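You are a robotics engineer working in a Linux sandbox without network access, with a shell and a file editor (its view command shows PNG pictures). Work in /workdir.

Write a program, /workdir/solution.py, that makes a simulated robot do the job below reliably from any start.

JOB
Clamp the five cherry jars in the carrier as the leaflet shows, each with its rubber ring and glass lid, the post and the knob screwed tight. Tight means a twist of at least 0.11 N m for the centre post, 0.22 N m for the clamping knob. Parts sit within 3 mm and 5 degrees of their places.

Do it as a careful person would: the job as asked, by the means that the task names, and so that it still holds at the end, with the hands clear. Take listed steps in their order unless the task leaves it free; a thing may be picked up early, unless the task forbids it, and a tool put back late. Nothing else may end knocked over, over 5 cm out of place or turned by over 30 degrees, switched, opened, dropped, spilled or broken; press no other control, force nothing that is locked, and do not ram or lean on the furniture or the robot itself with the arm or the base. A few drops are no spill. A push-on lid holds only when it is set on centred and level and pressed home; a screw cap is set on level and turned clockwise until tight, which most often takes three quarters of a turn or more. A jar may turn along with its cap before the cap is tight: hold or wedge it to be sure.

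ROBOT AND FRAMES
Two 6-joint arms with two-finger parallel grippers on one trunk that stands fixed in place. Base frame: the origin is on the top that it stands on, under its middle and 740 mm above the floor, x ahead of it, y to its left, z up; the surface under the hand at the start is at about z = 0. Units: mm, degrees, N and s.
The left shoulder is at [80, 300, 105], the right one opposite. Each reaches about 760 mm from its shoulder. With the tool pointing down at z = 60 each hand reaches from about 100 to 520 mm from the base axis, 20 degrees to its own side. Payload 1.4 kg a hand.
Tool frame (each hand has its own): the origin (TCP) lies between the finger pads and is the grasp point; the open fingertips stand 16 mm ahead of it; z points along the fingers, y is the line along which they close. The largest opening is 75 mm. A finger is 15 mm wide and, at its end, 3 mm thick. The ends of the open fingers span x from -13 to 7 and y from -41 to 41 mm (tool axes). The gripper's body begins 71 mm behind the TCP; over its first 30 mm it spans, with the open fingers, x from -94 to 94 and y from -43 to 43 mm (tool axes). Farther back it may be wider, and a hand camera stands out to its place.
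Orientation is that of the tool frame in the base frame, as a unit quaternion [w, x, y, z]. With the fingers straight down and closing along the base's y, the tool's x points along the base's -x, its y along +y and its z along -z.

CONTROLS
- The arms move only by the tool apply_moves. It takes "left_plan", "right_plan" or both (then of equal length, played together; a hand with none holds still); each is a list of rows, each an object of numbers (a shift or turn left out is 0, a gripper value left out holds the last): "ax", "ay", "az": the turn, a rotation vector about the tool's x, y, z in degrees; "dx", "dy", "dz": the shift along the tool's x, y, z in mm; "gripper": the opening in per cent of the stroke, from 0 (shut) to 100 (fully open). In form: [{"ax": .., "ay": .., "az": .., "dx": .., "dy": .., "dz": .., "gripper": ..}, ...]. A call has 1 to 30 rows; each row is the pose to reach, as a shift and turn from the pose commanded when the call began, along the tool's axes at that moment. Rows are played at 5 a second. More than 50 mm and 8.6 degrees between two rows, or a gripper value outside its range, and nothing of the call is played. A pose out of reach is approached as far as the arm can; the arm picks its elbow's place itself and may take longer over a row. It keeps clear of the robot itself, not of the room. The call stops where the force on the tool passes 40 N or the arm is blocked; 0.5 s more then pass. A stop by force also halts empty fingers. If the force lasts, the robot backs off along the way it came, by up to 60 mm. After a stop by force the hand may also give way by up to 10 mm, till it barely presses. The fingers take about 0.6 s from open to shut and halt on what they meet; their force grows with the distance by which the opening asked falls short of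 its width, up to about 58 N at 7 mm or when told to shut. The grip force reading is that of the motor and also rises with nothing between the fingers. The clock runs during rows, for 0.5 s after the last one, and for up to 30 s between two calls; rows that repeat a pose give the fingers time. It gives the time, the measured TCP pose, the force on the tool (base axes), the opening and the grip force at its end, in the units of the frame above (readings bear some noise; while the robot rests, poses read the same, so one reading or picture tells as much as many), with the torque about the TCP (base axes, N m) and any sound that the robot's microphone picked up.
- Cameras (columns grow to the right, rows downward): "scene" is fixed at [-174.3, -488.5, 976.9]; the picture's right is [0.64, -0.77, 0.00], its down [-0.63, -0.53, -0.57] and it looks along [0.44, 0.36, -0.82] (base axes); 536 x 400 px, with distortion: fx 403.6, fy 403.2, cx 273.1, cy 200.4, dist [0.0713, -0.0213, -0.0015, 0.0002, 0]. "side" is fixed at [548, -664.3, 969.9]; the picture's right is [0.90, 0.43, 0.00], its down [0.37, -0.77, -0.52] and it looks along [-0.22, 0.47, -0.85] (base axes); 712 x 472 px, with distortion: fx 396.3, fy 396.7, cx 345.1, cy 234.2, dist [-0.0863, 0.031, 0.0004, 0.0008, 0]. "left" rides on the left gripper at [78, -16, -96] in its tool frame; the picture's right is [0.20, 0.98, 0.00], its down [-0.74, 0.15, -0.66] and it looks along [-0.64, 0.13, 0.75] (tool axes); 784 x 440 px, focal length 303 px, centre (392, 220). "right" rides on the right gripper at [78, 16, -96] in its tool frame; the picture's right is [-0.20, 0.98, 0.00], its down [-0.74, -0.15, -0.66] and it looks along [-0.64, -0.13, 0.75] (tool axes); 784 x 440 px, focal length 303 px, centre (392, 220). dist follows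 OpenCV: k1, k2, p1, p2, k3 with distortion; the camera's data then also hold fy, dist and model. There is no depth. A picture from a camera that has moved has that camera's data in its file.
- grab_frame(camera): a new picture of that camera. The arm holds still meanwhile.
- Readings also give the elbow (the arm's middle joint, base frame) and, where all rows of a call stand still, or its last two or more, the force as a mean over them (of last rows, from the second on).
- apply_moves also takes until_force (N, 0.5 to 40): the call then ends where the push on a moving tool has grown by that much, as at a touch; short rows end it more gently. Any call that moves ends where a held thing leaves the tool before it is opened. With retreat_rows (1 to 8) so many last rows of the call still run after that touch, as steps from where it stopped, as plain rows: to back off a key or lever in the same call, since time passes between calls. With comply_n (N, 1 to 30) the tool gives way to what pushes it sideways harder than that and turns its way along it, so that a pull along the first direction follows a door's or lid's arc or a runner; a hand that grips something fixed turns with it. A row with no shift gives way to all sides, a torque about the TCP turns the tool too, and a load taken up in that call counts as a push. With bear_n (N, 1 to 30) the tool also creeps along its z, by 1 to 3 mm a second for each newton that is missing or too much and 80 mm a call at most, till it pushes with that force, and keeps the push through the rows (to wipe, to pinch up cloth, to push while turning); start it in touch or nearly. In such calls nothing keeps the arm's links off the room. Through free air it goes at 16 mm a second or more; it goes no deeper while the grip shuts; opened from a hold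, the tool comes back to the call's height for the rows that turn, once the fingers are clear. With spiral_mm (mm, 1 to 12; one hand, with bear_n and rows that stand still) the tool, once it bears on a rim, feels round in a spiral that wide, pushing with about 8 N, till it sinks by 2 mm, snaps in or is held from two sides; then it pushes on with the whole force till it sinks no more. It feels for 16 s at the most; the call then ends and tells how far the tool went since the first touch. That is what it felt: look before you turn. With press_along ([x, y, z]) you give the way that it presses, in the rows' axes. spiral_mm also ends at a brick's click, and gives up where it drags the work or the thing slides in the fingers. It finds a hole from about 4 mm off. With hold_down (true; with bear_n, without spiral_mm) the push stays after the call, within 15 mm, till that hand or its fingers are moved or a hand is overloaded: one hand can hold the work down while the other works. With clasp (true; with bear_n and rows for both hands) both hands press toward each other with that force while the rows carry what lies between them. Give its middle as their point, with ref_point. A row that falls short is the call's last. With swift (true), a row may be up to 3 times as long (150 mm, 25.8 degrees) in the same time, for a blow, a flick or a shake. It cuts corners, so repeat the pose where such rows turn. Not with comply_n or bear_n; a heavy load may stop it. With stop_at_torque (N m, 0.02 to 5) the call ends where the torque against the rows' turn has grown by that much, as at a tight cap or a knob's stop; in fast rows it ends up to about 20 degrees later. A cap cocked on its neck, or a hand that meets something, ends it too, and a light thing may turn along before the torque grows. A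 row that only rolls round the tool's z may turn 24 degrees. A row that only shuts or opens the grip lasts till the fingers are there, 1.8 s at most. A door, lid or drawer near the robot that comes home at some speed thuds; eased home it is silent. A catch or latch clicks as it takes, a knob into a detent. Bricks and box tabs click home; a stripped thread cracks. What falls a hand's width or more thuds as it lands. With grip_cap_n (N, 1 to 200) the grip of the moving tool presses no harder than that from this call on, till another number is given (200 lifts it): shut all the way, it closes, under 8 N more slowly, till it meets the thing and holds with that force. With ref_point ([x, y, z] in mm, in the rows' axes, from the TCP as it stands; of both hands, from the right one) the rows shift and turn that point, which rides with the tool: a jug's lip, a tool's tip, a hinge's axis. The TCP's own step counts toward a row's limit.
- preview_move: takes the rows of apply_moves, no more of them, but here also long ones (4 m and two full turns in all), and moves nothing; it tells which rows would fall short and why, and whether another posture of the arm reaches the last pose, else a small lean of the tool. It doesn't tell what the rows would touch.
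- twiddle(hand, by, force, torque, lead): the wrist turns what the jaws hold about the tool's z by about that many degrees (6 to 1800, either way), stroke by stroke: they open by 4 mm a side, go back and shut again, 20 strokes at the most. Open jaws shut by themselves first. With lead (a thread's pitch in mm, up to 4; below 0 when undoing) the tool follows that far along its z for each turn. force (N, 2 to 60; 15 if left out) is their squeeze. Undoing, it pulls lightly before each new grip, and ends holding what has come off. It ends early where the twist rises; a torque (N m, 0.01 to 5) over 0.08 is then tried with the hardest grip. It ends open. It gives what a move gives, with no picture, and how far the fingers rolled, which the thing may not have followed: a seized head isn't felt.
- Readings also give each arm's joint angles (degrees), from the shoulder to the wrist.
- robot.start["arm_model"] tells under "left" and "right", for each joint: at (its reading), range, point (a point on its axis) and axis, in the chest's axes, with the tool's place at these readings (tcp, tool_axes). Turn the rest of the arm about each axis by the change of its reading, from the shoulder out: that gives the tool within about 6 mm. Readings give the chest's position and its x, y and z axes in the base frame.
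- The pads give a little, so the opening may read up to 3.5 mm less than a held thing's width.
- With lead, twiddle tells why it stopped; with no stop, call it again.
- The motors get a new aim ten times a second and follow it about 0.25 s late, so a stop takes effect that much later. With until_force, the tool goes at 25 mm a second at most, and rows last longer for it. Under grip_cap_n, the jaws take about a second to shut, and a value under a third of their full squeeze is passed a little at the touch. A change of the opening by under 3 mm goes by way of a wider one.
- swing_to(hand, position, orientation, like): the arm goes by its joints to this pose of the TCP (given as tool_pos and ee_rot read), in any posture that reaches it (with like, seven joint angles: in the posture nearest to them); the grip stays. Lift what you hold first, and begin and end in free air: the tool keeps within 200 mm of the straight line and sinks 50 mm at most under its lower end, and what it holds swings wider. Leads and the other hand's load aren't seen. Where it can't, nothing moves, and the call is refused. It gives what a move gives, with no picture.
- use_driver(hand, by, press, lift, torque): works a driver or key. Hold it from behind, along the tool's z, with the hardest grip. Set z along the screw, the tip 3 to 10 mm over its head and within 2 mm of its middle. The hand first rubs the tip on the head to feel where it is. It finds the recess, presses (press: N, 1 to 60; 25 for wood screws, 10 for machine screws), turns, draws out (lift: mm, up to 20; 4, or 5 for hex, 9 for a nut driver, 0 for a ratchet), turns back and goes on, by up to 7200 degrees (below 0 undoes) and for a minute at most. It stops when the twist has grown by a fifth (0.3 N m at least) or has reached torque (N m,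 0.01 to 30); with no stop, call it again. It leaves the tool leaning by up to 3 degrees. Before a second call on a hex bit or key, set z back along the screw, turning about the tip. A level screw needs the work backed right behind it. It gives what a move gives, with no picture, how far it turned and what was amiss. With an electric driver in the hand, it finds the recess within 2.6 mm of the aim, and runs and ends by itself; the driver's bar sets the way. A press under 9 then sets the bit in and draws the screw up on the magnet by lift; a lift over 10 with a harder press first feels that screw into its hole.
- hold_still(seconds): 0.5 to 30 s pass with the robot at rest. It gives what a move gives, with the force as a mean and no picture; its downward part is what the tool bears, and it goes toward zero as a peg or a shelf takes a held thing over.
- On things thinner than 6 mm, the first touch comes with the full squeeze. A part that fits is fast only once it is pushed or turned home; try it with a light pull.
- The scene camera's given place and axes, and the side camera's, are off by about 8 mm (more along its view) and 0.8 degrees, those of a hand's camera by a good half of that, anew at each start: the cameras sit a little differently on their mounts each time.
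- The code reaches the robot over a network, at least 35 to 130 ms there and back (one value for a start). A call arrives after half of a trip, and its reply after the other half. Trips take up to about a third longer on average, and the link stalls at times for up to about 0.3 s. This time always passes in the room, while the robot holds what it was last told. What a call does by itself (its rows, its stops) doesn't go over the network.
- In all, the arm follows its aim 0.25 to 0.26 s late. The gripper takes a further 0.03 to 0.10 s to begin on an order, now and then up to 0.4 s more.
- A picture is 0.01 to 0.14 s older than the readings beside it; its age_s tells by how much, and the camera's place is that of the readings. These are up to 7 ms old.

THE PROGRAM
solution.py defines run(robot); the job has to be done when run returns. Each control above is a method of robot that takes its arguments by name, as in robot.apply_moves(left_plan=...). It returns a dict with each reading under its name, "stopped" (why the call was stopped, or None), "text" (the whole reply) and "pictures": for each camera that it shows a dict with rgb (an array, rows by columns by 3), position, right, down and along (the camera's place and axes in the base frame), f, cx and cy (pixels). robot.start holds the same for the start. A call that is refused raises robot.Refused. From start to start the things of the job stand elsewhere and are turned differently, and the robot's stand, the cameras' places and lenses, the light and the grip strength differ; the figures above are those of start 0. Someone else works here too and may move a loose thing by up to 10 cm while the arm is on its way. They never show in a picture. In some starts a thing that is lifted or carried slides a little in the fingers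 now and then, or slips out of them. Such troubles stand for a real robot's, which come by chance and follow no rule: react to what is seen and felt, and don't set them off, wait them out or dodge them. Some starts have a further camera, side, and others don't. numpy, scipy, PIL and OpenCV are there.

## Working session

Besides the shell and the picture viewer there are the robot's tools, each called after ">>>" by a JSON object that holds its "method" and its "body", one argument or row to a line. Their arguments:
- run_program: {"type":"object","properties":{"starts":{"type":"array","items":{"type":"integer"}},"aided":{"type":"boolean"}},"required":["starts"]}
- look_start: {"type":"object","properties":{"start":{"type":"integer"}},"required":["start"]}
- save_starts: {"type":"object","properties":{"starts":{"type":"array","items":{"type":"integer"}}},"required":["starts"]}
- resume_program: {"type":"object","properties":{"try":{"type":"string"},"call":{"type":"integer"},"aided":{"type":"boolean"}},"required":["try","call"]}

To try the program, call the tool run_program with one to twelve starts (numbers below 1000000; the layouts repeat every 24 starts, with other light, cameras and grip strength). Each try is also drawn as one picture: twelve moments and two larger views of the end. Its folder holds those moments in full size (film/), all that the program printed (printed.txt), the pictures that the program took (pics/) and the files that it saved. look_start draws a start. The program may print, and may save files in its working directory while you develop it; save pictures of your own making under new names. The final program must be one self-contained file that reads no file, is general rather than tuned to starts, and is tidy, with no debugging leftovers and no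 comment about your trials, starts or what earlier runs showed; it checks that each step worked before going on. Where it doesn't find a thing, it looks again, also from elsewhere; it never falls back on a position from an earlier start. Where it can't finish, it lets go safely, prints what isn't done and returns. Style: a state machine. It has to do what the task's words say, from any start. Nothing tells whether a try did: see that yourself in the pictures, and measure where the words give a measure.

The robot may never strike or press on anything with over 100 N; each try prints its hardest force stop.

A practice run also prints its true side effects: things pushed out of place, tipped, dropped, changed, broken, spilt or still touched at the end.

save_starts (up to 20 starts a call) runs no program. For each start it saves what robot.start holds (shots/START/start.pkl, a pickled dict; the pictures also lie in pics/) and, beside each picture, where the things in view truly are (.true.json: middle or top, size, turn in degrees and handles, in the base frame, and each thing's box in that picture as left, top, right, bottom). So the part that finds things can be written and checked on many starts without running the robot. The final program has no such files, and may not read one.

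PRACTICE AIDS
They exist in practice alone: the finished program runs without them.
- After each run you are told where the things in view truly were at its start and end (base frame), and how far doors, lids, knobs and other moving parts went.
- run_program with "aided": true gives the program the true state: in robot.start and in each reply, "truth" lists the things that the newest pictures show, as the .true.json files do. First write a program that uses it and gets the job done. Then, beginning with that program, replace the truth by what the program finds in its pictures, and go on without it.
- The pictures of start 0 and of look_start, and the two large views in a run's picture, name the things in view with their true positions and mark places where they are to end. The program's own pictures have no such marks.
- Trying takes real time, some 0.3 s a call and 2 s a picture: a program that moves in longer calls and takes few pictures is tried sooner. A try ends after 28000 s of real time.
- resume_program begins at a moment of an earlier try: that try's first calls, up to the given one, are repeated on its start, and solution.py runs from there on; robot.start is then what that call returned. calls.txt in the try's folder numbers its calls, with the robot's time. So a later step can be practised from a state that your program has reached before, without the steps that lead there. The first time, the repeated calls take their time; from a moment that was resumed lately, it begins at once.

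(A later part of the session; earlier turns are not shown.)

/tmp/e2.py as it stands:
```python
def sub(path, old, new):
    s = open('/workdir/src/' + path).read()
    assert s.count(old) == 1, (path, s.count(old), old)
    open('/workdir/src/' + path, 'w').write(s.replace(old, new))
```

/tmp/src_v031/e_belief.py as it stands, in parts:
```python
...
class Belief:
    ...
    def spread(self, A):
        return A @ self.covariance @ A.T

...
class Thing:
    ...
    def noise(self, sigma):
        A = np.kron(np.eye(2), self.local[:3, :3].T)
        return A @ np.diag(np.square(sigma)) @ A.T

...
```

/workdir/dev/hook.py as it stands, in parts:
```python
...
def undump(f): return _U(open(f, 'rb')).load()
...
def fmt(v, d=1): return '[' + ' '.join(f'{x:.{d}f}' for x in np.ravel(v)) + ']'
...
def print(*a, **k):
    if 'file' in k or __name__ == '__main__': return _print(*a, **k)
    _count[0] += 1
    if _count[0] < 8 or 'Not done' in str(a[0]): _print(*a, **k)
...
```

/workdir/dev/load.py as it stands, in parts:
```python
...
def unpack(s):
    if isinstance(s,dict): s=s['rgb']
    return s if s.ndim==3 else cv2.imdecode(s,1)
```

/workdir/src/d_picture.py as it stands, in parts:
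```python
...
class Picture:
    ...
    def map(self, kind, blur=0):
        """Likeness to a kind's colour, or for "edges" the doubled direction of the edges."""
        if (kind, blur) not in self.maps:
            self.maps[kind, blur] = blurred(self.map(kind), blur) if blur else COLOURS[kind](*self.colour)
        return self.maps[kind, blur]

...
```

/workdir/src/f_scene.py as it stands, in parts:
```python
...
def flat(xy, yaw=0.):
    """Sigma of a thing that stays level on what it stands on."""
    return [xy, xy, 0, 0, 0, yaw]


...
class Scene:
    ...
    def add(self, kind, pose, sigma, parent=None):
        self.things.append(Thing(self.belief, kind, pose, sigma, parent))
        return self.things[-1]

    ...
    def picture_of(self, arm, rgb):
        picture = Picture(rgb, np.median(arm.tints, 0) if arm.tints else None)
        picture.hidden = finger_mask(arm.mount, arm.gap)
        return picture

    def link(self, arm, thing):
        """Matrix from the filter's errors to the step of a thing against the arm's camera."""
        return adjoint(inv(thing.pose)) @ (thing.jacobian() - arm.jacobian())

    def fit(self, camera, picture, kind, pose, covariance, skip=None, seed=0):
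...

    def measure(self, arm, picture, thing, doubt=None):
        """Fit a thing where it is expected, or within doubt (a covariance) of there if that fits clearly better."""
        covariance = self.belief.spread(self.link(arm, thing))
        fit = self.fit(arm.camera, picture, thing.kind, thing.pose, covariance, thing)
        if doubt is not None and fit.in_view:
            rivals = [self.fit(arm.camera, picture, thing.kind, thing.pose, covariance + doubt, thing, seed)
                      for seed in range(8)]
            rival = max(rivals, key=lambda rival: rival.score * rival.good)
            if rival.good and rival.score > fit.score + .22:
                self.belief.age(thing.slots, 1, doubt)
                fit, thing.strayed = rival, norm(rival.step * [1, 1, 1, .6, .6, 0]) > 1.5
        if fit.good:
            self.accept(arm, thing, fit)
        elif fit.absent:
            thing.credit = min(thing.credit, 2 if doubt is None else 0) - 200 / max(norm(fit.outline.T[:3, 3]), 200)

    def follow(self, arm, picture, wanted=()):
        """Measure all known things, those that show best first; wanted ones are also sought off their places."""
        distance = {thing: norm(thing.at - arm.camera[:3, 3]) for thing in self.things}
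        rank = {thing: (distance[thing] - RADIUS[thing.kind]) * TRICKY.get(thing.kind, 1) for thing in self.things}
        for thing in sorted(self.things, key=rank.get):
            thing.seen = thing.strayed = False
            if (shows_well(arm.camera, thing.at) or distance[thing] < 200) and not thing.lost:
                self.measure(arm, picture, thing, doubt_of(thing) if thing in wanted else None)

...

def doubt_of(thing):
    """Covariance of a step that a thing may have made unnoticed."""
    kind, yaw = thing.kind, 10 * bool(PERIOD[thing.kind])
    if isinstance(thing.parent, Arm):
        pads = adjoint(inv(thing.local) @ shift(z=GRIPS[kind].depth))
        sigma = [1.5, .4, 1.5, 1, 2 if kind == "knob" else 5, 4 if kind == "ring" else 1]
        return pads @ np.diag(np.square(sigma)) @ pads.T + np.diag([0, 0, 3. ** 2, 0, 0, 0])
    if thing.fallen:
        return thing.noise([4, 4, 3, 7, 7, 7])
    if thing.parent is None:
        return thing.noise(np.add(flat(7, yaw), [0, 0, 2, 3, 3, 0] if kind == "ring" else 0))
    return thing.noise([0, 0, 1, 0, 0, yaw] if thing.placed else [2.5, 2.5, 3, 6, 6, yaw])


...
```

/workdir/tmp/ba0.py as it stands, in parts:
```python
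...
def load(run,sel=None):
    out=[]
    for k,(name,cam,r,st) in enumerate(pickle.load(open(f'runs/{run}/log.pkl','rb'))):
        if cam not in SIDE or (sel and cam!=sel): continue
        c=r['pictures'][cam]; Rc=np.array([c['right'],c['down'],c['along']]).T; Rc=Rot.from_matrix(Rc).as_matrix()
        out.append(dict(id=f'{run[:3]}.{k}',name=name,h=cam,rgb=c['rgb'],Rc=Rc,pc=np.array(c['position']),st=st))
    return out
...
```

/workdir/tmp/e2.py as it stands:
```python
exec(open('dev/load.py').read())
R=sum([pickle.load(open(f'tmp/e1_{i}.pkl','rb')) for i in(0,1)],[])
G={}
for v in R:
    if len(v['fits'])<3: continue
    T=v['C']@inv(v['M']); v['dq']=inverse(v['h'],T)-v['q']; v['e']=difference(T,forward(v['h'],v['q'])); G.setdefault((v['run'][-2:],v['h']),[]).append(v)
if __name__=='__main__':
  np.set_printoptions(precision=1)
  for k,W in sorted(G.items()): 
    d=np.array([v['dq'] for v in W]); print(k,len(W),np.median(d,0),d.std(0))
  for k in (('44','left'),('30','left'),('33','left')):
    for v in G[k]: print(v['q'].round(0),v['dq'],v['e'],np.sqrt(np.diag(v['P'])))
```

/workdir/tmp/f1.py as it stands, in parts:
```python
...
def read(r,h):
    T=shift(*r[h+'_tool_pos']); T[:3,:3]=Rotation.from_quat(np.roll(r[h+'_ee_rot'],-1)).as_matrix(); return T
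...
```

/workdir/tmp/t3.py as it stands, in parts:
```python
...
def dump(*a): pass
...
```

View /workdir/tmp/a.png

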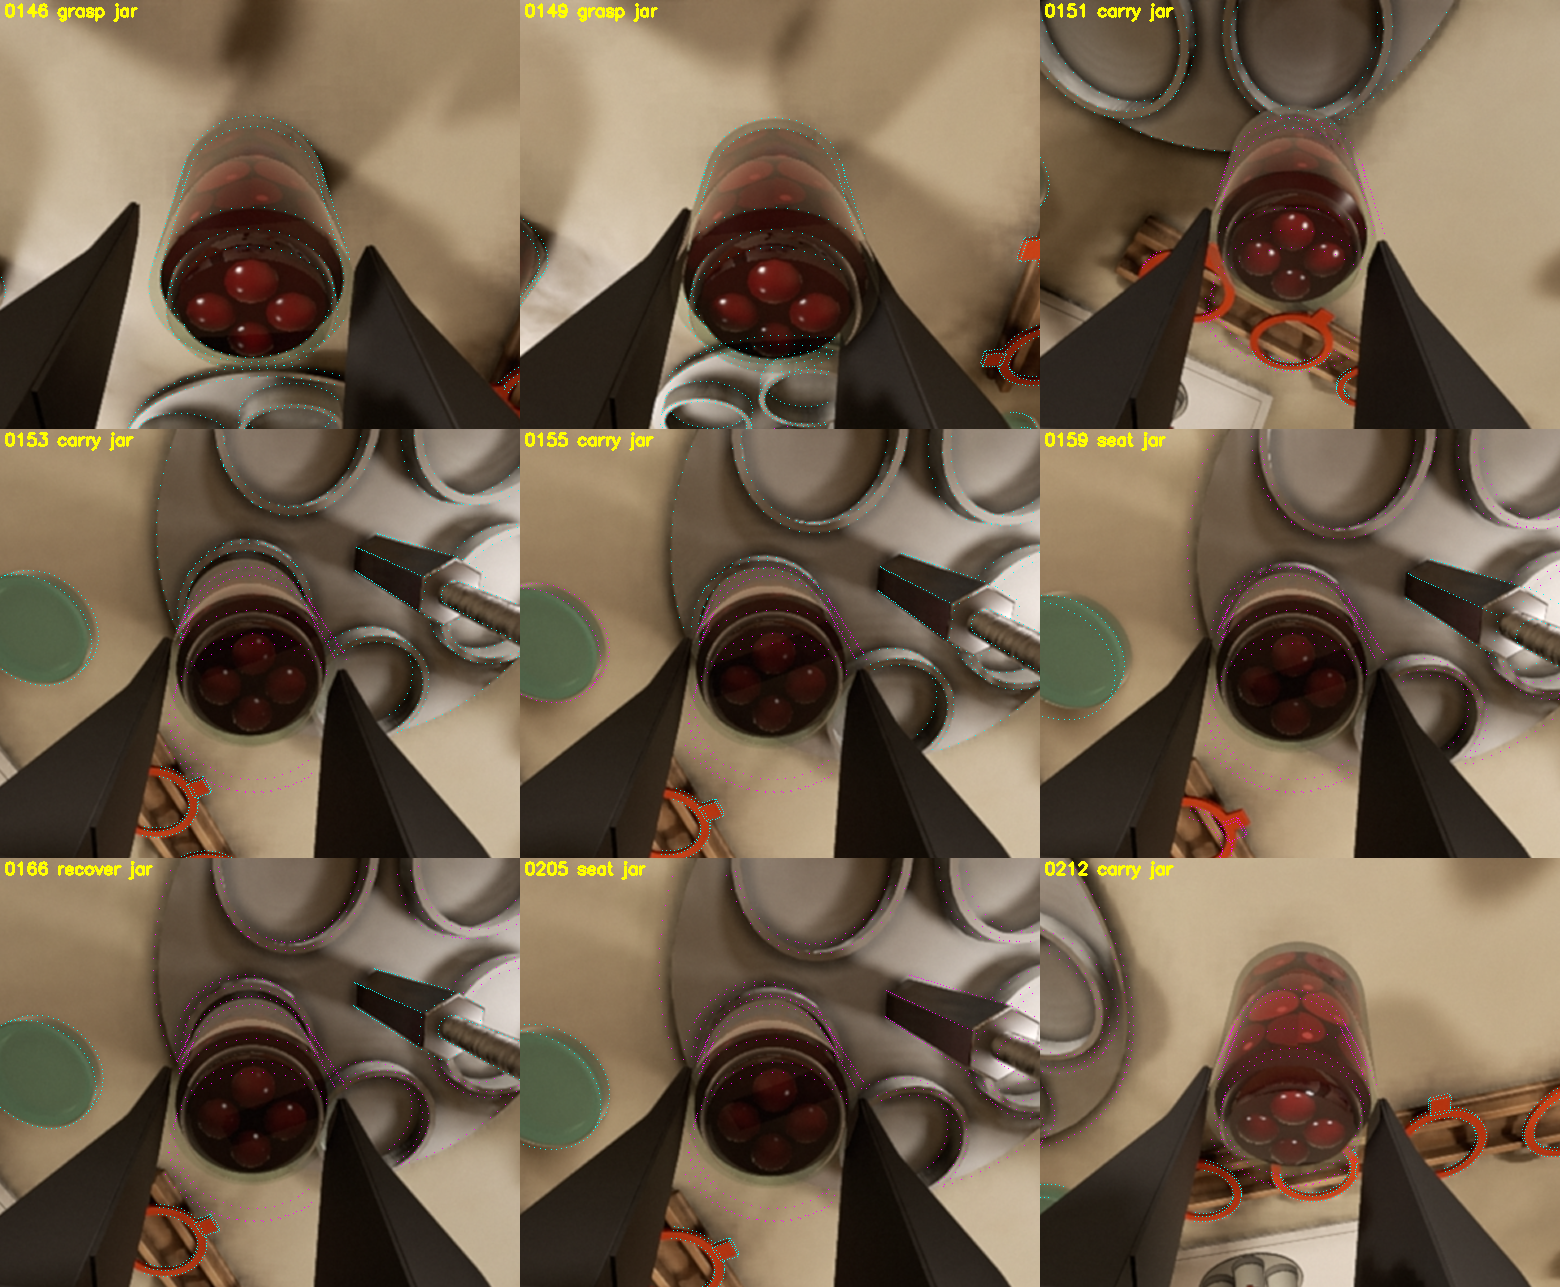

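```bash
cd /workdir && cp -r src tmp/src_v1 && cat /tmp/e2.py && cat > tmp/slide.py <<'E'
exec(open('dev/load.py').read())
import re
from multiprocessing import Pool
def looks(kind):
    out=[]
    for tr in sorted(glob.glob('runs/03[123]_*/trace.txt')):
        cur=None
        for l in open(tr):
            m=re.match(r'\d+ (GRASP|CARRY|SEAT|RECOVER) (\w+)',l)
            if m: cur=m[2]
            m=re.match(r'\s+(\d+) LOOK.*inhand',l)
            if m and cur==kind: out.append(tr[:-9]+f'look{int(m[1]):04d}.pkl')
    return out
SIG=eval(sys.argv[3]) if len(sys.argv)>3 else [1,1,12,1.5,1.5,0]
def one(f):
    sc,h,s,tag=undump(f)[:4]; arm=sc.arms[h]; pic=sc.picture_of(arm,unpack(s)); t=arm.held
    if t is None: return None
    cov=sc.belief.spread(sc.link(arm,t))
    f0=sc.fit(arm.camera,pic,t.kind,t.pose,cov,t)
    if not f0.in_view: return None
    best=lambda d,seeds: max([sc.fit(arm.camera,pic,t.kind,t.pose,cov+d,t,seed) for seed in seeds],key=lambda r:r.score*r.good)
    a=best(doubt_of(t),range(8)); b=best(np.diag(np.square(SIG)),range(4))
    g=lambda r:(r.score,r.good,r.step if r.in_view else np.zeros(6))
    return f,g(f0),g(a),g(b)
if __name__=='__main__':
    fs=looks(sys.argv[1]); k=int(sys.argv[2])
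    fs=[f for i,f in enumerate(fs) if i%k==0 or ('start233' in f and 149<=int(f[-8:-4])<=168)]
    print(len(fs)); t0=time.time()
    with Pool(2) as p: R=[r for r in p.map(one,fs,4) if r]
    print(time.time()-t0)
    pickle.dump(R,open(f'tmp/slide_{sys.argv[1]}.pkl','wb'))
    for f,f0,a,b in R:
        if b[1] and b[0]>f0[0]+.22 and b[0]>a[0]*a[1] or not f0[1] or abs(b[2][2])>4 and b[1]:
            print(f[5:],f'{f0[0]:.2f} {f0[1]:d} | {a[0]:.2f} {a[1]:d}',fmt(a[2]),f'| {b[0]:.2f} {b[1]:d}',fmt(b[2]))
    print('usual score',np.percentile([r[1][0] for r in R],[5,25,50,75]))
E
timeout 550 python tmp/slide.py jar 2
```

```text
def sub(path, old, new):
    s = open('/workdir/src/' + path).read()
    assert s.count(old) == 1, (path, s.count(old), old)
    open('/workdir/src/' + path, 'w').write(s.replace(old, new))
549
216.50748658180237
031_start198/look0270.pkl 0.89 0 | 0.99 1 [0.4 -0.0 0.9 0.3 -1.6 0.0] | 0.90 1 [0.6 0.1 -1.2 -0.3 2.0 0.0]
031_start209/look0278.pkl 0.52 0 | 0.85 1 [-3.9 -0.7 -15.1 0.2 -1.5 0.1] | 0.92 1 [2.7 1.3 -16.0 0.8 -2.9 0.0]
032_start216/look0325.pkl 0.53 0 | 1.41 1 [0.0 -1.2 -1.1 1.0 -0.2 -0.0] | 1.41 1 [0.0 -1.2 -1.1 1.0 -0.2 -0.0]
032_start223/look0168.pkl 0.73 0 | 1.11 1 [-1.1 0.5 -2.4 0.6 1.6 0.0] | 1.09 1 [-1.0 0.5 -2.4 0.6 1.5 0.0]
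032_start223/look0327.pkl 0.65 0 | 1.10 1 [-0.2 -0.0 -4.0 -0.9 -0.9 0.0] | 1.13 1 [-0.2 0.0 -4.0 -0.9 -0.8 -0.0]
033_start226/look0234.pkl 0.75 1 | 1.38 1 [-1.4 0.7 -0.1 -0.2 -0.2 0.0] | 1.39 1 [-1.3 0.7 -0.1 -0.2 -0.2 -0.0]
033_start230/look0187.pkl 0.72 0 | 1.19 1 [-0.4 1.1 0.1 -0.4 -0.4 -0.0] | 1.03 1 [-0.2 -0.1 -4.0 0.4 0.6 -0.0]
033_start231/look0296.pkl 0.59 0 | 1.16 1 [-1.9 0.2 -2.1 0.2 2.4 0.0] | 1.09 1 [-1.7 0.1 -2.1 0.2 2.3 0.0]
033_start233/look0151.pkl 0.37 0 | 0.80 1 [-2.3 -9.2 -2.1 -10.9 2.5 0.1] | 1.11 1 [-1.2 -3.0 -28.3 0.1 0.1 0.0]
033_start233/look0153.pkl 0.44 0 | 0.12 0 [-1.5 -6.6 -15.5 -11.8 2.5 0.3] | 1.14 1 [-2.1 0.2 -25.7 1.2 1.6 0.0]
033_start233/look0155.pkl 0.43 0 | 0.60 0 [0.1 -6.4 -17.5 -5.8 -0.6 0.1] | 1.10 1 [-2.8 -1.6 -25.7 -0.5 2.1 0.0]
033_start233/look0159.pkl 0.48 0 | 0.71 0 [1.1 -3.4 -14.1 -7.5 0.4 0.1] | 1.15 1 [-0.3 -3.8 -24.0 -2.3 -0.3 -0.0]
033_start233/look0161.pkl 0.42 0 | 0.73 0 [1.6 -2.6 -12.7 -7.2 -0.5 0.1] | 1.17 1 [0.1 -2.5 -23.9 -0.9 -0.8 -0.0]
033_start233/look0166.pkl 0.46 0 | 0.80 0 [-0.2 -0.4 -21.1 0.7 -0.4 -0.0] | 1.12 1 [-0.3 -0.4 -21.9 1.5 0.0 0.0]
033_start233/look0167.pkl 0.47 0 | 0.83 0 [-0.2 -0.5 -21.2 0.7 -0.4 -0.0] | 1.11 1 [-0.3 -0.5 -22.1 1.5 -0.0 0.0]
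033_start233/look0169.pkl 0.42 0 | 0.82 0 [-0.8 -4.1 -22.2 -2.3 0.1 0.0] | 0.93 0 [-0.5 -1.3 -23.9 1.6 0.1 0.0]
033_start233/look0175.pkl 0.52 0 | 0.70 0 [2.0 -3.2 -14.8 -6.5 -1.6 0.1] | 1.11 1 [-0.5 -3.7 -22.2 -1.9 -0.2 -0.0]
033_start233/look0181.pkl 0.49 0 | 0.84 0 [-0.6 -4.3 -22.0 -2.3 -0.1 0.0] | 1.15 1 [0.2 -3.0 -22.1 -1.1 -0.8 -0.0]
033_start233/look0187.pkl 0.48 0 | 0.90 0 [-1.0 -3.2 -21.0 -1.2 0.3 0.0] | 1.30 1 [0.1 -1.6 -20.8 0.1 -0.8 -0.0]
033_start233/look0193.pkl 0.42 0 | 0.96 0 [-0.5 -2.1 -19.9 -0.5 -0.1 0.0] | 1.27 1 [-0.4 -1.9 -20.1 -0.4 -0.2 -0.0]
033_start233/look0199.pkl 0.50 0 | 0.93 0 [-0.4 -1.7 -19.7 -0.2 -0.2 0.0] | 1.24 1 [-0.4 -1.5 -19.9 -0.0 -0.2 -0.0]
033_start233/look0205.pkl 0.51 0 | 0.82 1 [-1.5 -3.3 -12.3 -2.1 1.0 0.1] | 1.26 1 [-0.5 -1.5 -19.7 0.0 -0.0 0.0]
033_start233/look0209.pkl 0.71 0 | 0.86 0 [0.4 0.6 -0.9 -2.3 0.5 0.0] | 0.92 1 [0.7 -0.0 -8.0 3.5 0.2 -0.0]
033_start233/look0273.pkl 0.85 0 | 0.88 1 [-0.7 -0.2 0.6 -0.2 0.3 0.0] | 0.90 1 [-0.4 -0.1 0.5 -0.0 0.0 -0.0]
usual score [0.89 1.12 1.22 1.32]
```

```bash
cd /workdir && timeout 550 python tmp/slide.py post 1; sed -n '/^class Grip/,/^def /p' src/i_grasp.py | head -50; grep -nE "GRIPS = " -A12 src/*.py | head -30; sed -n 8,75p runs/032_start217/trace.txt | cut -c1-170
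```

```text
270
84.00463604927063
031_start198/look0058.pkl 1.51 1 | 1.71 1 [2.4 1.6 0.6 1.4 -3.0 3.4] | 1.75 1 [2.4 1.6 0.3 0.6 -1.5 3.2]
031_start200/look0057.pkl 1.05 1 | 1.19 1 [-0.6 -4.1 1.3 -2.1 0.5 5.0] | 1.35 1 [0.3 -0.9 2.1 -0.0 -0.1 9.7]
031_start200/look0067.pkl 1.38 1 | 1.48 1 [0.7 2.4 0.2 1.7 -0.4 1.2] | 1.44 1 [0.2 0.9 4.1 -0.2 -0.0 0.2]
031_start200/look0069.pkl 1.46 1 | 1.52 1 [0.1 0.5 2.7 -0.1 -0.0 0.4] | 1.54 1 [0.1 0.6 4.0 -0.4 0.0 0.1]
031_start200/look0073.pkl 1.46 1 | 1.56 1 [0.7 2.4 0.2 1.7 -0.4 1.1] | 1.52 1 [0.1 0.6 4.0 -0.4 -0.0 0.1]
031_start200/look0075.pkl 1.40 1 | 1.53 1 [0.7 2.4 0.2 1.8 -0.4 1.1] | 1.44 1 [0.1 0.4 4.3 -0.6 0.0 0.1]
031_start200/look0081.pkl 1.33 1 | 1.42 1 [0.6 2.2 -0.8 1.8 -0.4 0.9] | 1.41 1 [0.1 0.6 4.1 -0.4 -0.0 0.1]
031_start200/look0085.pkl 1.46 1 | 1.54 1 [0.6 2.4 0.4 1.7 -0.4 1.0] | 1.51 1 [0.0 0.4 4.4 -0.6 0.0 0.0]
031_start200/look0091.pkl 1.43 1 | 1.52 1 [0.6 2.2 -0.1 1.7 -0.4 1.0] | 1.48 1 [0.1 0.4 4.4 -0.6 0.0 0.0]
031_start200/look0097.pkl 1.39 1 | 1.47 1 [0.6 2.2 -0.2 1.6 -0.4 1.0] | 1.49 1 [0.1 0.6 5.2 -0.7 0.0 0.1]
031_start200/look0099.pkl 1.44 1 | 1.56 1 [0.6 2.2 -0.0 1.6 -0.4 1.1] | 1.51 1 [0.1 0.5 4.4 -0.6 0.0 0.0]
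031_start200/look0101.pkl 1.36 1 | 1.47 1 [0.7 2.1 -0.5 1.7 -0.4 1.0] | 1.41 1 [0.1 0.4 4.4 -0.6 0.0 0.0]
031_start200/look0102.pkl 1.37 1 | 1.45 1 [0.6 2.1 -0.2 1.6 -0.4 1.0] | 1.41 1 [0.1 0.5 4.3 -0.5 -0.0 0.0]
031_start200/look0106.pkl 1.33 1 | 1.50 1 [0.5 2.3 0.2 1.6 -0.4 0.7] | 1.43 1 [0.2 0.8 4.5 -0.3 -0.1 0.0]
031_start200/look0112.pkl 1.31 1 | 1.52 1 [0.7 2.4 1.7 1.4 -0.5 0.6] | 1.42 1 [0.2 0.8 4.3 -0.3 -0.1 0.0]
031_start200/look0116.pkl 1.36 1 | 1.52 1 [0.1 0.4 0.5 -0.2 0.1 0.6] | 1.52 1 [-0.1 -0.4 4.4 -1.6 0.2 0.0]
031_start205/look0057.pkl 0.72 0 | 1.16 1 [-0.1 1.3 -0.6 2.7 -0.3 -0.6] | 1.35 1 [-0.4 0.8 0.2 -0.7 -0.3 11.4]
031_start206/look0066.pkl 1.20 1 | 1.61 1 [0.3 -2.3 -3.9 -2.5 -0.2 0.6] | 1.62 1 [0.4 0.1 -2.7 -0.3 -0.4 0.4]
032_start211/look0056.pkl 1.23 1 | 1.47 1 [0.5 -0.7 2.4 -0.2 -0.3 -7.7] | 1.53 1 [0.2 -0.6 2.6 -0.2 -0.2 -8.5]
032_start211/look0067.pkl 1.57 1 | 1.63 1 [0.1 0.4 2.5 -0.3 0.1 -0.2] | 1.61 1 [0.2 0.6 4.2 -0.6 0.1 -0.0]
032_start217/look0057.pkl 1.02 1 | 1.34 1 [-1.8 -2.4 -5.2 -3.2 1.2 2.2] | 1.26 1 [-1.1 -0.4 -12.8 -0.8 0.5 2.9]
032_start217/look0059.pkl 1.28 1 | 1.50 1 [1.0 1.6 -6.1 1.4 -0.8 1.1] | 1.52 1 [-0.0 0.1 -7.9 0.5 -0.1 -0.1]
032_start217/look0061.pkl 1.26 1 | 1.42 1 [1.0 1.3 -5.0 1.5 -1.0 0.2] | 1.48 1 [0.8 1.1 -7.0 1.7 -1.0 0.1]
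032_start217/look0063.pkl 1.10 1 | 1.21 1 [1.0 1.3 -4.2 1.4 -0.9 0.0] | 1.23 1 [0.7 1.0 -6.5 1.6 -0.9 0.1]
032_start217/look0067.pkl 1.18 1 | 1.26 1 [1.0 1.3 -2.2 1.2 -0.8 0.0] | 1.29 1 [0.7 0.9 -5.9 1.3 -0.9 -0.0]
032_start217/look0069.pkl 1.19 1 | 1.36 1 [0.9 0.8 -2.9 0.8 -0.7 0.2] | 1.35 1 [0.6 0.4 -6.1 0.9 -0.7 0.0]
032_start217/look0073.pkl 0.22 0 | 1.18 1 [0.9 -5.4 -1.6 -3.9 -0.6 -0.2] | 0.55 0 [-1.1 0.2 5.2 -2.9 -3.1 0.1]
032_start217/look0079.pkl 0.74 0 | 1.43 1 [-0.2 -2.2 -2.5 -1.4 0.0 0.2] | 1.33 1 [-0.2 -1.8 -4.7 -1.0 -0.1 0.1]
032_start218/look0066.pkl 0.12 0 | 1.53 1 [-8.4 -5.1 -1.1 -4.6 7.5 -0.8] | 0.81 1 [-1.8 -2.8 21.9 -3.4 0.7 -0.1]
033_start224/look0057.pkl 1.10 1 | 1.49 1 [-0.4 0.8 3.0 0.0 -0.2 -6.9] | 1.62 1 [0.0 1.1 0.9 -0.0 0.1 -9.2]
033_start224/look0059.pkl 1.00 1 | 1.61 1 [-0.1 -3.5 -2.7 -2.4 0.2 -1.6] | 1.53 1 [0.3 -2.7 -4.7 -2.2 0.2 -1.1]
usual score [1.   1.3  1.45 1.56]
class Grip(NamedTuple):
    width: float    # of the part between the pads
    tip: float      # height of the lowest fingertip over the part's underside
    depth: float    # where along the fingers the part's axis crosses the pads
    force: float
    over: float     # height of the hand above its grasp before it comes down
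    lift: float     # straight up after the grasp
    mouth: float    # height above its place at which the part first meets what it fits on


GRIPS = {"post": Grip(18.5, 55, 3, 200, 25, 26, 8.7),
         "jar": Grip(56, 36, 4, 40, 48, 25, 14),
         "ring": Grip(5.5, -.8, 14.5, 10, 25, 20, 8),
         "lid": Grip(56.6, 2.5, 11, 25, 28, 20, 7),
         "star": Grip(27, 8, 8, 40, 32, 20, 37.4),
         "washer": Grip(24, 2, 11.5, 25, 28, 20, 18),
         "knob": Grip(35.5, 10, 8, 40, 30, 20, 9.5)}
HOVER = 6.
YAW_STEP = 7.2
YAWS, PITCHES = np.arange(0, 360, YAW_STEP), np.array([-35., -28, -20, -10, 0, 8, 16, 24, 31, 38, 45, 52, 59])
# The knob is turned by this angle to start its thread.
START_TURN = -3 * YAW_STEP
# A ring is held by its wall, and hooked over a jar's neck at a slant.
WALL, SLANT, NECK = 25.75, 8., 10.
# Where a fallen part can be pinched, across the z of these frames, and how the hand may lean when it lets go.
HANDLES = {"post": [shift(z=30), shift(z=55)], "jar": [shift(z=45)], "lid": [shift(z=7)], "washer": [shift(z=5)],
           "knob": [shift(z=18)], "star": [shift(z=15)] + [shift(*at, 4) for at in POCKETS],
           "ring": [turn(Z, angle) @ shift(WALL, 0, 1.5) @ turn(X, 90) for angle in range(20, 341, 20)]}
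LEANS = np.array([turn(axis, angle) @ DOWN for axis in (X, Y) for angle in range(-72, 73, 12)])


class Place(NamedTuple):
    """Where a part is to be put, in the frame of its holder (None for a halfway stop on the table)."""
    holder: Thing
    local: np.ndarray

    @property
    def pose(self):
        return self.local if self.holder is None else self.holder.pose @ self.local


class Plan(NamedTuple):
    """Without a place, the thing is only to be tumbled into a better pose."""
    merit: float
    arm: Arm
    thing: Thing
    grasp: np.ndarray
    place: Place


src/i_grasp.py:15:GRIPS = {"post": Grip(18.5, 55, 3, 200, 25, 26, 8.7),
src/i_grasp.py-16-         "jar": Grip(56, 36, 4, 40, 48, 25, 14),
src/i_grasp.py-17-         "ring": Grip(5.5, -.8, 14.5, 10, 25, 20, 8),
src/i_grasp.py-18-         "lid": Grip(56.6, 2.5, 11, 25, 28, 20, 7),
src/i_grasp.py-19-         "star": Grip(27, 8, 8, 40, 32, 20, 37.4),
src/i_grasp.py-20-         "washer": Grip(24, 2, 11.5, 25, 28, 20, 18),
src/i_grasp.py-21-         "knob": Grip(35.5, 10, 8, 40, 30, 20, 9.5)}
src/i_grasp.py-22-HOVER = 6.
src/i_grasp.py-23-YAW_STEP = 7.2
src/i_grasp.py-24-YAWS, PITCHES = np.arange(0, 360, YAW_STEP), np.array([-35., -28, -20, -10, 0, 8, 16, 24, 31, 38, 45, 52, 59])
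src/i_grasp.py-25-# The knob is turned by this angle to start its thread.
src/i_grasp.py-26-START_TURN = -3 * YAW_STEP
src/i_grasp.py-27-# A ring is held by its wall, and hooked over a jar's neck at a slant.
  47 11r hand[-61.5 -37.7 63.1 -15.4 -21.2 60.3] F[0 -1 1] Tz 0.03 gap 43.0/0  
  48 LOOK seen hand[-60.9 -38.2 62.2 -15.5 -21.2 60.2] sp 
  49 18r hand[-2.0 0.2 38.4 0.4 0.2 -0.1] F[-3 1 -2] Tz 0.06 gap 43.0/0  
  50 LOOK seen hand[-2.3 -1.5 38.0 0.3 0.3 -0.3] lslslp 
50 GRASP post  t=106 cpu=20
  51 6r hand[-0.5 0.9 12.0 0.3 0.4 0.1] F[0 0 1] Tz -0.01 gap 43.0/0  
  52 LOOK seen hand[-0.7 0.3 11.8 0.4 0.3 0.2] lslslp 
  53 4r hand[0.0 -0.9 0.7 0.4 -0.1 0.0] F[-0 0 1] Tz -0.01 gap 43.0/0  
  54 LOOK seen hand[-0.3 0.0 0.8 0.4 -0.1 0.3] lslslp 
  55 2r hand[-0.2 -0.4 -0.8 0.2 -0.2 0.3] F[2 -1 1] Tz -0.03 gap 17.7/55  
  56 5r rel[-248.1 -444.6 24.2] tilt 0.8 yaw -81 F[-1 0 -3] Tz 0.04 gap 17.7/55  
  57 LOOK seen STRAYED-post rel[-251.7 -443.7 18.5] tilt 4.3 yaw -79 lslslp inhand[0.6 0.4 5.0 2.6 -3.5 -1.1]
57 CARRY post  t=114 cpu=22
  58 24r rel[10.9 -85.8 78.1] tilt 4.9 yaw -27 F[-4 -3 -4] Tz 0.01 gap 17.7/56  
  59 LOOK seen STRAYED-post rel[12.6 -84.9 73.0] tilt 6.2 yaw -26 cllrjkrp inhand[-1.9 0.3 10.6 2.2 -2.1 -2.4]
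  60 6r rel[3.2 0.5 36.9] tilt 0.6 yaw -14 F[-0 -0 -2] Tz 0.01 gap 17.7/55  
  61 LOOK seen rel[3.5 0.4 36.1] tilt 0.6 yaw -14 clrjkrp inhand[-2.1 0.3 10.9 2.1 -2.1 -2.4]
  62 6r rel[0.1 0.4 14.1] tilt 0.2 yaw -14 F[3 4 1] Tz -0.02 gap 17.7/55  
  63 LOOK seen rel[0.1 0.6 13.3] tilt 0.2 yaw -14 clrjp inhand[-2.3 0.2 11.2 2.1 -2.0 -2.3]
63 SEAT post  t=127 cpu=26
  64 3r rel[0.1 1.3 13.2] tilt 0.5 yaw -14 F[4 5 2] Tz -0.01 gap 17.7/55  
  65 3r rel[-0.1 2.6 12.7] tilt 0.4 yaw -14 F[3 2 4] Tz 0.00 gap 17.7/55  
  66 5r rel[-0.1 2.6 11.2] tilt 1.0 yaw -14 F[-1 -4 7] Tz 0.01 gap 17.7/55  
  67 LOOK seen rel[0.2 0.9 13.2] tilt 1.2 yaw -15 clrjp inhand[-2.5 0.2 11.3 2.0 -2.0 -2.1]
  68 4r rel[1.0 -1.3 14.6] tilt 0.4 yaw -15 F[-3 -3 -2] Tz 0.01 gap 17.7/55  
  69 LOOK seen rel[0.8 -1.5 12.9] tilt 0.3 yaw -15 clrjp inhand[-2.5 0.2 11.5 1.9 -2.0 -2.0]
  70 3r rel[0.7 -1.3 12.9] tilt 0.5 yaw -15 F[4 3 4] Tz -0.01 gap 17.7/55  
  71 3r rel[0.4 -0.3 12.2] tilt 0.2 yaw -14 F[-3 -4 -0] Tz -0.03 gap 17.7/55  
  72 4r rel[1.8 4.6 10.7] tilt 1.6 yaw -14 F[1 -1 8] Tz 0.00 gap 17.7/55  
  73 LOOK seen STRAYED-post rel[2.1 -0.7 11.1] tilt 2.1 yaw -15 clrp inhand[-3.7 0.3 12.9 1.5 -5.9 -2.0]
  74 4r rel[2.4 -2.5 12.5] tilt 3.0 yaw -15 F[-3 -4 -0] Tz -0.02 gap 17.7/55  
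  75 LOOK seen rel[1.8 -1.7 10.9] tilt 3.2 yaw -14 clrp inhand[-3.9 0.2 13.2 1.6 -5.9 -2.3]
  76 7r rel[1.1 -2.7 11.2] tilt 0.8 yaw -15 F[2 3 3] Tz -0.05 gap 17.7/55  
  77 3r rel[1.1 -2.4 10.9] tilt 0.7 yaw -15 F[1 -0 1] Tz 0.03 gap 17.7/56  
  78 4r rel[0.6 1.7 9.5] tilt 1.1 yaw -14 F[0 -3 7] Tz 0.00 gap 17.7/55  
  79 LOOK seen STRAYED-post rel[0.8 -2.3 8.2] tilt 0.6 yaw -14 clrp inhand[-5.3 0.0 15.2 1.8 -7.3 -2.5]
  80 4r rel[-2.6 -3.3 9.9] tilt 1.3 yaw -14 F[-2 -2 -2] Tz -0.03 gap 17.7/55  
  81 LOOK seen rel[-3.1 -3.5 7.7] tilt 1.3 yaw -14 clrjp inhand[-5.6 -0.1 15.7 1.9 -7.3 -2.7]
  82 4r rel[-3.1 -2.8 8.1] tilt 1.1 yaw -14 F[3 3 1] Tz 0.04 gap 17.7/55  
  83 3r rel[-0.0 -2.4 9.4] tilt 0.6 yaw -14 F[0 1 -1] Tz 0.01 gap 17.7/55  
  84 4r rel[0.6 -0.1 6.8] tilt 0.3 yaw -14 F[0 -0 0] Tz 0.04 gap 17.7/55  
  85 LOOK seen rel[0.1 -0.3 6.6] tilt 0.4 yaw -14 clrp inhand[-5.8 -0.1 16.0 2.0 -7.3 -2.9]
85 RELEASE post  t=155 cpu=33
  86 2r rel[0.1 2.3 8.0] tilt 0.7 yaw -14 F[-1 -2 1] Tz 0.01 gap 28.8/0  
  87 5r rel[-0.0 0.0 8.0] tilt 0.0 yaw -14 F[-2 -3 -1] Tz 0.01 gap 28.8/0  
87 CHECK post  t=159 cpu=33
  88 LOOK seen rel[0.0 0.0 7.7] tilt 0.1 yaw -12 clrjrp 
OFFSET True [0.0 7.7 0.1 0.0] 
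88 CHOOSE   t=159 cpu=34
88 STRADDLE post  t=159 cpu=34
  89 26r hand[51.0 -696.4 249.7] yaw -45 z 14.0 carrier[243.4 159.1 61.4] F[1 1 2] Tz -0.02 gap 28.8/0  
  90 15r hand[5.6 -1.0 35.4] yaw 19 z 14.0 carrier[243.4 159.1 61.4] F[-1 0 0] Tz 0.01 gap 43.0/0  
  91 LOOK seen hand[7.2 -0.1 36.4] yaw 19 z 12.7 carrier[243.2 158.9 61.4] clrwjrjP 
  92 6r hand[-2.8 -0.1 5.1] yaw 19 z 12.7 carrier[243.2 158.9 61.4] F[1 -0 -0] Tz -0.02 gap 43.0/0  
  93 LOOK seen hand[-2.4 0.1 4.9] yaw 19 z 12.9 carrier[243.2 158.9 61.5] clrwjrjP 
93 TIGHTEN post left pitch 0 36..-158 t=172 cpu=35
  94 3r hand[-1.5 -0.4 0.8] yaw 18 z 12.9 carrier[243.2 158.9 61.5] F[0 0 2] Tz 0.02 gap 43.0/0  
  95 2r hand[-1.7 -0.2 0.6] yaw 18 z 12.9 carrier[243.2 158.9 61.5] F[-2 2 -0] Tz 0.02 gap 17.9/33  
  96 27r hand[3.6 1.4 -0.2] yaw -158 z 12.9 carrier[243.2 158.9 61.5] F[-0 0 5] Tz 0.01 gap 17.9/34 stop_at_torque  
  97 2r hand[1.3 0.8 -1.9] yaw -158 z 12.9 carrier[243.2 158.9 61.5] F[0 -2 1] Tz 0.03 gap 29.0/0  
  98 LOOK seen hand[-0.1 0.5 -1.4] yaw -159 z 12.2 carrier[243.1 158.5 61.4] clllllP 
  99 28r hand[-0.6 -1.3 0.5] yaw 22 z 12.2 carrier[243.1 158.5 61.4] F[2 -1 0] Tz 0.00 gap 29.0/0  
  100 3r hand[-0.5 -1.1 -0.3] yaw 22 z 12.2 carrier[243.1 158.5 61.4] F[1 0 0] Tz 0.04 gap 29.0/0  
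  101 2r hand[-0.3 0.2 -0.1] yaw 22 z 12.2 carrier[243.1 158.5 61.4] F[2 -0 0] Tz -0.01 gap 17.9/33  
  102 28r hand[1.0 0.1 -0.7] yaw -158 z 12.2 carrier[243.1 158.5 61.4] F[3 -2 2] Tz 0.05 gap 17.9/33 stop_at_torque  
  103 2r hand[0.8 0.1 -0.8] yaw -158 z 12.2 carrier[243.1 158.5 61.4] F[0 -1 -0] Tz 0.01 gap 29.0/0  
  104 LOOK seen hand[0.1 -0.0 -0.3] yaw -158 z 11.4 carrier[243.3 158.3 61.4] clllllP 
  105 28r hand[-1.4 -0.2 -0.8] yaw 22 z 11.4 carrier[243.3 158.3 61.4] F[1 -1 0] Tz 0.00 gap 29.0/0  
```

```bash
cd /workdir && grep -n "doubt_of\|\.measure(" src/*.py dev/hook.py && python - <<'E'
exec(open('/tmp/e2.py').read())
sub('f_scene.py','''    def measure(self, arm, picture, thing, doubt=None):
        """Fit a thing where it is expected, or within doubt (a covariance) of there if that fits clearly better."""''',
'''    def measure(self, arm, picture, thing, doubts):
        """Fit a thing where it is expected, or within a doubt (a covariance) of there if that fits clearly better."""''')
sub('f_scene.py','''        if doubt is not None and fit.in_view:
            rivals = [self.fit(arm.camera, picture, thing.kind, thing.pose, covariance + doubt, thing, seed)
                      for seed in range(8)]
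            rival = max(rivals, key=lambda rival: rival.score * rival.good)
''','''        if doubts and fit.in_view:
            rivals = [(self.fit(arm.camera, picture, thing.kind, thing.pose, covariance + doubt, thing, seed), doubt)
                      for doubt, seed in product(doubts, range(8))]
            rival, doubt = max(rivals, key=lambda pair: pair[0].score * pair[0].good)
''')
sub('f_scene.py','min(thing.credit, 2 if doubt is None else 0)','min(thing.credit, 0 if doubts else 2)')
sub('f_scene.py','doubt_of(thing) if thing in wanted else None','doubts_of(thing) if thing in wanted else []')
sub('f_scene.py','''def doubt_of(thing):
    """Covariance of a step that a thing may have made unnoticed."""''','''def doubts_of(thing):
    """Covariances of the steps that a thing may have made unnoticed; a jar can slide far down the fingers."""''')
sub('f_scene.py','''        return pads @ np.diag(np.square(sigma)) @ pads.T + np.diag([0, 0, 3. ** 2, 0, 0, 0])
    if thing.fallen:
        return thing.noise([4, 4, 3, 7, 7, 7])
    if thing.parent is None:
        return thing.noise(np.add(flat(7, yaw), [0, 0, 2, 3, 3, 0] if kind == "ring" else 0))
    return thing.noise([0, 0, 1, 0, 0, yaw] if thing.placed else [2.5, 2.5, 3, 6, 6, yaw])
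''','''        slight = pads @ np.diag(np.square(sigma)) @ pads.T + np.diag([0, 0, 3. ** 2, 0, 0, 0])
        return [slight, np.diag(np.square([1, 1, 12, 1.5, 1.5, 0]))] if kind == "jar" else [slight]
    if thing.fallen:
        return [thing.noise([4, 4, 3, 7, 7, 7])]
    if thing.parent is None:
        return [thing.noise(np.add(flat(7, yaw), [0, 0, 2, 3, 3, 0] if kind == "ring" else 0))]
    return [thing.noise([0, 0, 1, 0, 0, yaw] if thing.placed else [2.5, 2.5, 3, 6, 6, yaw])]
''')
E
grep -n "doubt_of\|doubts_of\|\.measure(" src/*.py; cat src/f_tfallen.py
```

```text
src/f_scene.py:214:                self.measure(arm, picture, thing, doubt_of(thing) if thing in wanted else None)
src/f_scene.py:315:def doubt_of(thing):
src/f_scene.py:214:                self.measure(arm, picture, thing, doubts_of(thing) if thing in wanted else [])
src/f_scene.py:315:def doubts_of(thing):


# ---------------------------------------------------------------- finding a thing that has fallen

REVERSIBLE = ("ring", "lid", "washer")
ASKEW = 4.5


class Shot(NamedTuple):
    arm: Arm
    gap: float
    camera: np.ndarray
    rgb: np.ndarray


class View(NamedTuple):
    """A picture, its camera's pose, and its maps (edges and colour) of what no known thing accounts for."""
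    picture: Picture
    camera: np.ndarray
    maps: np.ndarray


def view_for(scene, thing, shot):
    picture, view = scene.picture_of(shot.arm, shot.rgb), inv(shot.camera)
    picture.hidden = finger_mask(shot.arm.mount, shot.gap)
    known = picture.hidden.astype(np.uint8)
    lookalikes = [apply(other.pose, skin(other.kind) * 1.1) for other in scene.all(thing.kind)
                  if other is not thing and other.credit > .5]
    if thing.kind in ("post", "washer"):
        lookalikes += [np.c_[column[:2] + polar(30, np.arange(0, 360, 45)).T, np.full(8, 8)] for column in scene.rack]
        sheet, tile = scene.leaflet @ turn(Y, LEAFLET_LEAN), np.array([[0, y, z] for y in (-35, 35) for z in (-35, 35)])
        lookalikes += [apply(sheet, tile + [0, y, z]) for y in range(-190, 191, 63) for z in range(25, 300, 63)]
    for points in lookalikes:
        if apply(view, points)[:, 2].min() > 20:
            cv2.fillConvexPoly(known, cv2.convexHull(project(apply(view, points)).astype(np.int32)), 1)
    edges = picture.map("edges") * (1 - known[..., None])
    if thing.kind not in COLOURS:
        return View(picture, shot.camera, np.dstack([edges, 0 * known]))
    colour = picture.map(thing.kind) * (1 - known)
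    return View(picture, shot.camera, np.dstack([edges * cv2.dilate(colour, np.ones((7, 7)))[..., None], colour]))


def probes(kind):
    """A sample of a kind's edge points as seen from along its x, and their tangents."""
    if kind == "post":
        edges = [segment([0, side * radius, low], [0, side * radius, high], 2)
                 for side in (1, -1) for radius, low, high in ((9.9, 0, 79), (3.65, 79, 124))]
        edges += [segment([0, -9, z], [0, 9, z], 2) for z in (0, 79)]
    else:
        edges = [solid.edges(np.array([1e3, 0, 0])) for solid in SOLIDS[kind]]
    points, tangents = (np.vstack(part) for part in zip(*edges))
    chosen = np.linspace(0, len(points) - 1, 48).astype(int)
    return points[chosen], tangents[chosen]


def guesses(thing, view, rng, count=8000):
    """Poses near where the thing was lost that have one of their edges along an edge in the picture."""
    kind, (points, tangents), eye = thing.kind, probes(thing.kind), view.camera[:3, 3]
    edges = blurred(view.maps[..., :2], 1 if kind in COLOURS else 3)
    telling = norm(edges).ravel().astype(float) ** 3 + 1e-12
    rows, columns = np.unravel_index(rng.choice(telling.size, 10 * count, p=telling / telling.sum()), SIZE[::-1])
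    pixels, along = np.c_[columns, rows], polar(1, bearing(edges[rows, columns]) / 2 + 90).T
    rays, onward = (rays_of(at) @ view.camera[:3, :3].T for at in (pixels, pixels + along))
    heights = rng.uniform(0, 1, len(rays)) ** 1.5 * 130
    spots = eye + rays * ((eye[2] - heights) / np.maximum(-rays[:, 2], .01))[:, None]
    near = np.flatnonzero(norm((spots - thing.at)[:, :2]) < rng.uniform(100, 240, len(spots)))[:3 * count]
    spots, planes, probe = spots[near], np.cross(rays, onward)[near], rng.integers(len(points), size=len(near))
    tilts = rng.uniform(*((72, 108) if kind == "post" else (0, 180)), len(near)) * (rng.random(len(near)) > .2)
    leaning = turn(Y, tilts) @ turn(Z, rng.uniform(0, 360, len(near)))
    edge = (leaning[:, :3, :3] @ tangents[probe, :, None])[..., 0]
    cosines = -planes[:, 2] * edge[:, 2] / (norm(planes[:, :2]) * norm(edge[:, :2]) + 1e-12)
    aside = np.degrees(np.arccos(np.clip(cosines, -1, 1))) * rng.choice((-1, 1), len(near))
    poses = shift(*spots.T) @ turn(Z, bearing(planes) - bearing(edge) + aside) @ leaning @ shift(*-points[probe].T)
    lowest = apply(poses, points)[..., 2].min(1)
    return poses[(lowest > -5) & (lowest < (30 if kind == "post" else 130))][:count]


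def rating(kind, poses, views, blur):
    """How well edges and colour bear out each pose; nothing can lie under the table's top."""
    points, tangents = probes(kind)
    total = np.minimum(apply(poses, points)[..., 2].min(1) + 3, 0)
    for view in views:
        T = inv(view.camera) @ poses
        if kind not in ("ring", "star"):
            T = T @ turn(Z, bearing(inv(T)[:, :3, 3]))
        pixels = project(apply(T, points))
        x, y = np.moveaxis(project(apply(T, points + tangents)) - pixels, -1, 0)
        straight, skew, colour = np.moveaxis(sample(blurred(view.maps, blur), pixels), -1, 0)
        total += ((straight * (y * y - x * x) - 2 * skew * x * y) / (x * x + y * y + 1e-6) + colour / 2).mean(1)
    return total


def likely_poses(thing, views):
    """The few best poses, bred from many guesses in ever finer steps."""
    rng, kind = np.random.default_rng(0), thing.kind
    poses = np.vstack([guesses(thing, view, rng) for view in views])
    if len(poses) < 6:
        return []
    ratings = np.hstack([rating(kind, part, views, 4) for part in np.array_split(poses, 6)])
    middle, scale = shift(z=HEIGHT[kind] / 2), np.repeat([1, 75 / max(RADIUS[kind], HEIGHT[kind] / 2)], 3)
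    for keep, size in ((500, 6), (300, 5), (150, 4), (80, 3), (40, 2.2), (20, 1.6), (10, 1.2)):
        steps = rng.normal(size=(24, 6)) * rng.uniform(.2, 1, (24, 1)) * size * scale
        steps = middle @ np.array([np.eye(4), *map(pose_of, steps)]) @ inv(middle)
        poses = poses[np.argsort(-ratings)]
        cells = np.round((poses @ middle)[:, :3, 3] / (20 if kind == "post" else 3))
        broods = poses[np.sort(np.unique(cells, axis=0, return_index=True)[1])[:keep], None] @ steps
        table = rating(kind, broods.reshape(-1, 4, 4), views, size / 1.5).reshape(broods.shape[:2])
        poses, ratings = broods[np.arange(len(broods)), table.argmax(1)], table.max(1)
    return list(poses)


def polished(scene, thing, pose, views):
    """Score and pose after fitting a guess to all views together; two at least must bear it out."""
    sigma = np.array([2.5, 2.5, 2.5, 4, 4, 15 if thing.kind == "post" else 4])
    for strict in (False, thing.kind not in COLOURS):
        fits = [scene.fit(view.camera, view.picture, thing.kind, pose, np.diag(sigma ** 2), thing) for view in views]
        fits = [fit for fit in fits if fit.in_view and fit.good and fit.agreement > .6 * strict]
        if len(fits) < 2:
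            return 0, pose
        information = sum((fit.information for fit in fits), np.diag(1 / sigma ** 2))
        pose = pose @ pose_of(np.linalg.solve(information, sum(fit.pull for fit in fits)))
    rivals = [other.at for other in scene.all(thing.kind) if other is not thing and other.credit > .5]
    vacant = (to_easel(scene.leaflet, pose[None, :3, 3])[0] > 5 and apply(pose, probes(thing.kind)[0])[:, 2].min() > -6
              and all(norm(at - pose[:3, 3]) > 25 for at in rivals))
    vivid = thing.kind == "jar" or np.mean([fit.colour for fit in fits]) > .47
    return vacant * vivid * sum(fit.score * np.sqrt(fit.outline.share) for fit in fits), pose


def locate(scene, thing, shots):
    """Find a thing that may lie anyhow from several shots, and tell whether that worked."""
    kind, views = thing.kind, [view_for(scene, thing, shot) for shot in shots]
    poses = [thing.pose, *likely_poses(thing, views)]
    if kind in FOOTPRINTS:
        poses += [pose for view in views[-2:] for pose in candidates(view.picture, view.camera, kind, 0)]
    flip = shift(z=HEIGHT[kind]) @ turn(X, 180)
    if kind in ("knob", "star"):
        poses += [pose @ flip for pose in poses]
    score, pose = max((polished(scene, thing, pose, views) for pose in poses), key=itemgetter(0), default=(0, None))
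    if not score:
        return False
    if kind in REVERSIBLE and tilt_of(pose) > 90:
        pose = pose @ flip
    if tilt_of(pose) > ASKEW or pose[2, 3] > 4:
        thing.put(pose, [2.5, 2.5, 2.5, 4, 4, 4], fallen=True)
    else:
        thing.put(upright([*pose[:2, 3], 0], yaw_of(pose)), flat(3, 5 * bool(PERIOD[kind])))
    thing.credit = 2
    return True
```

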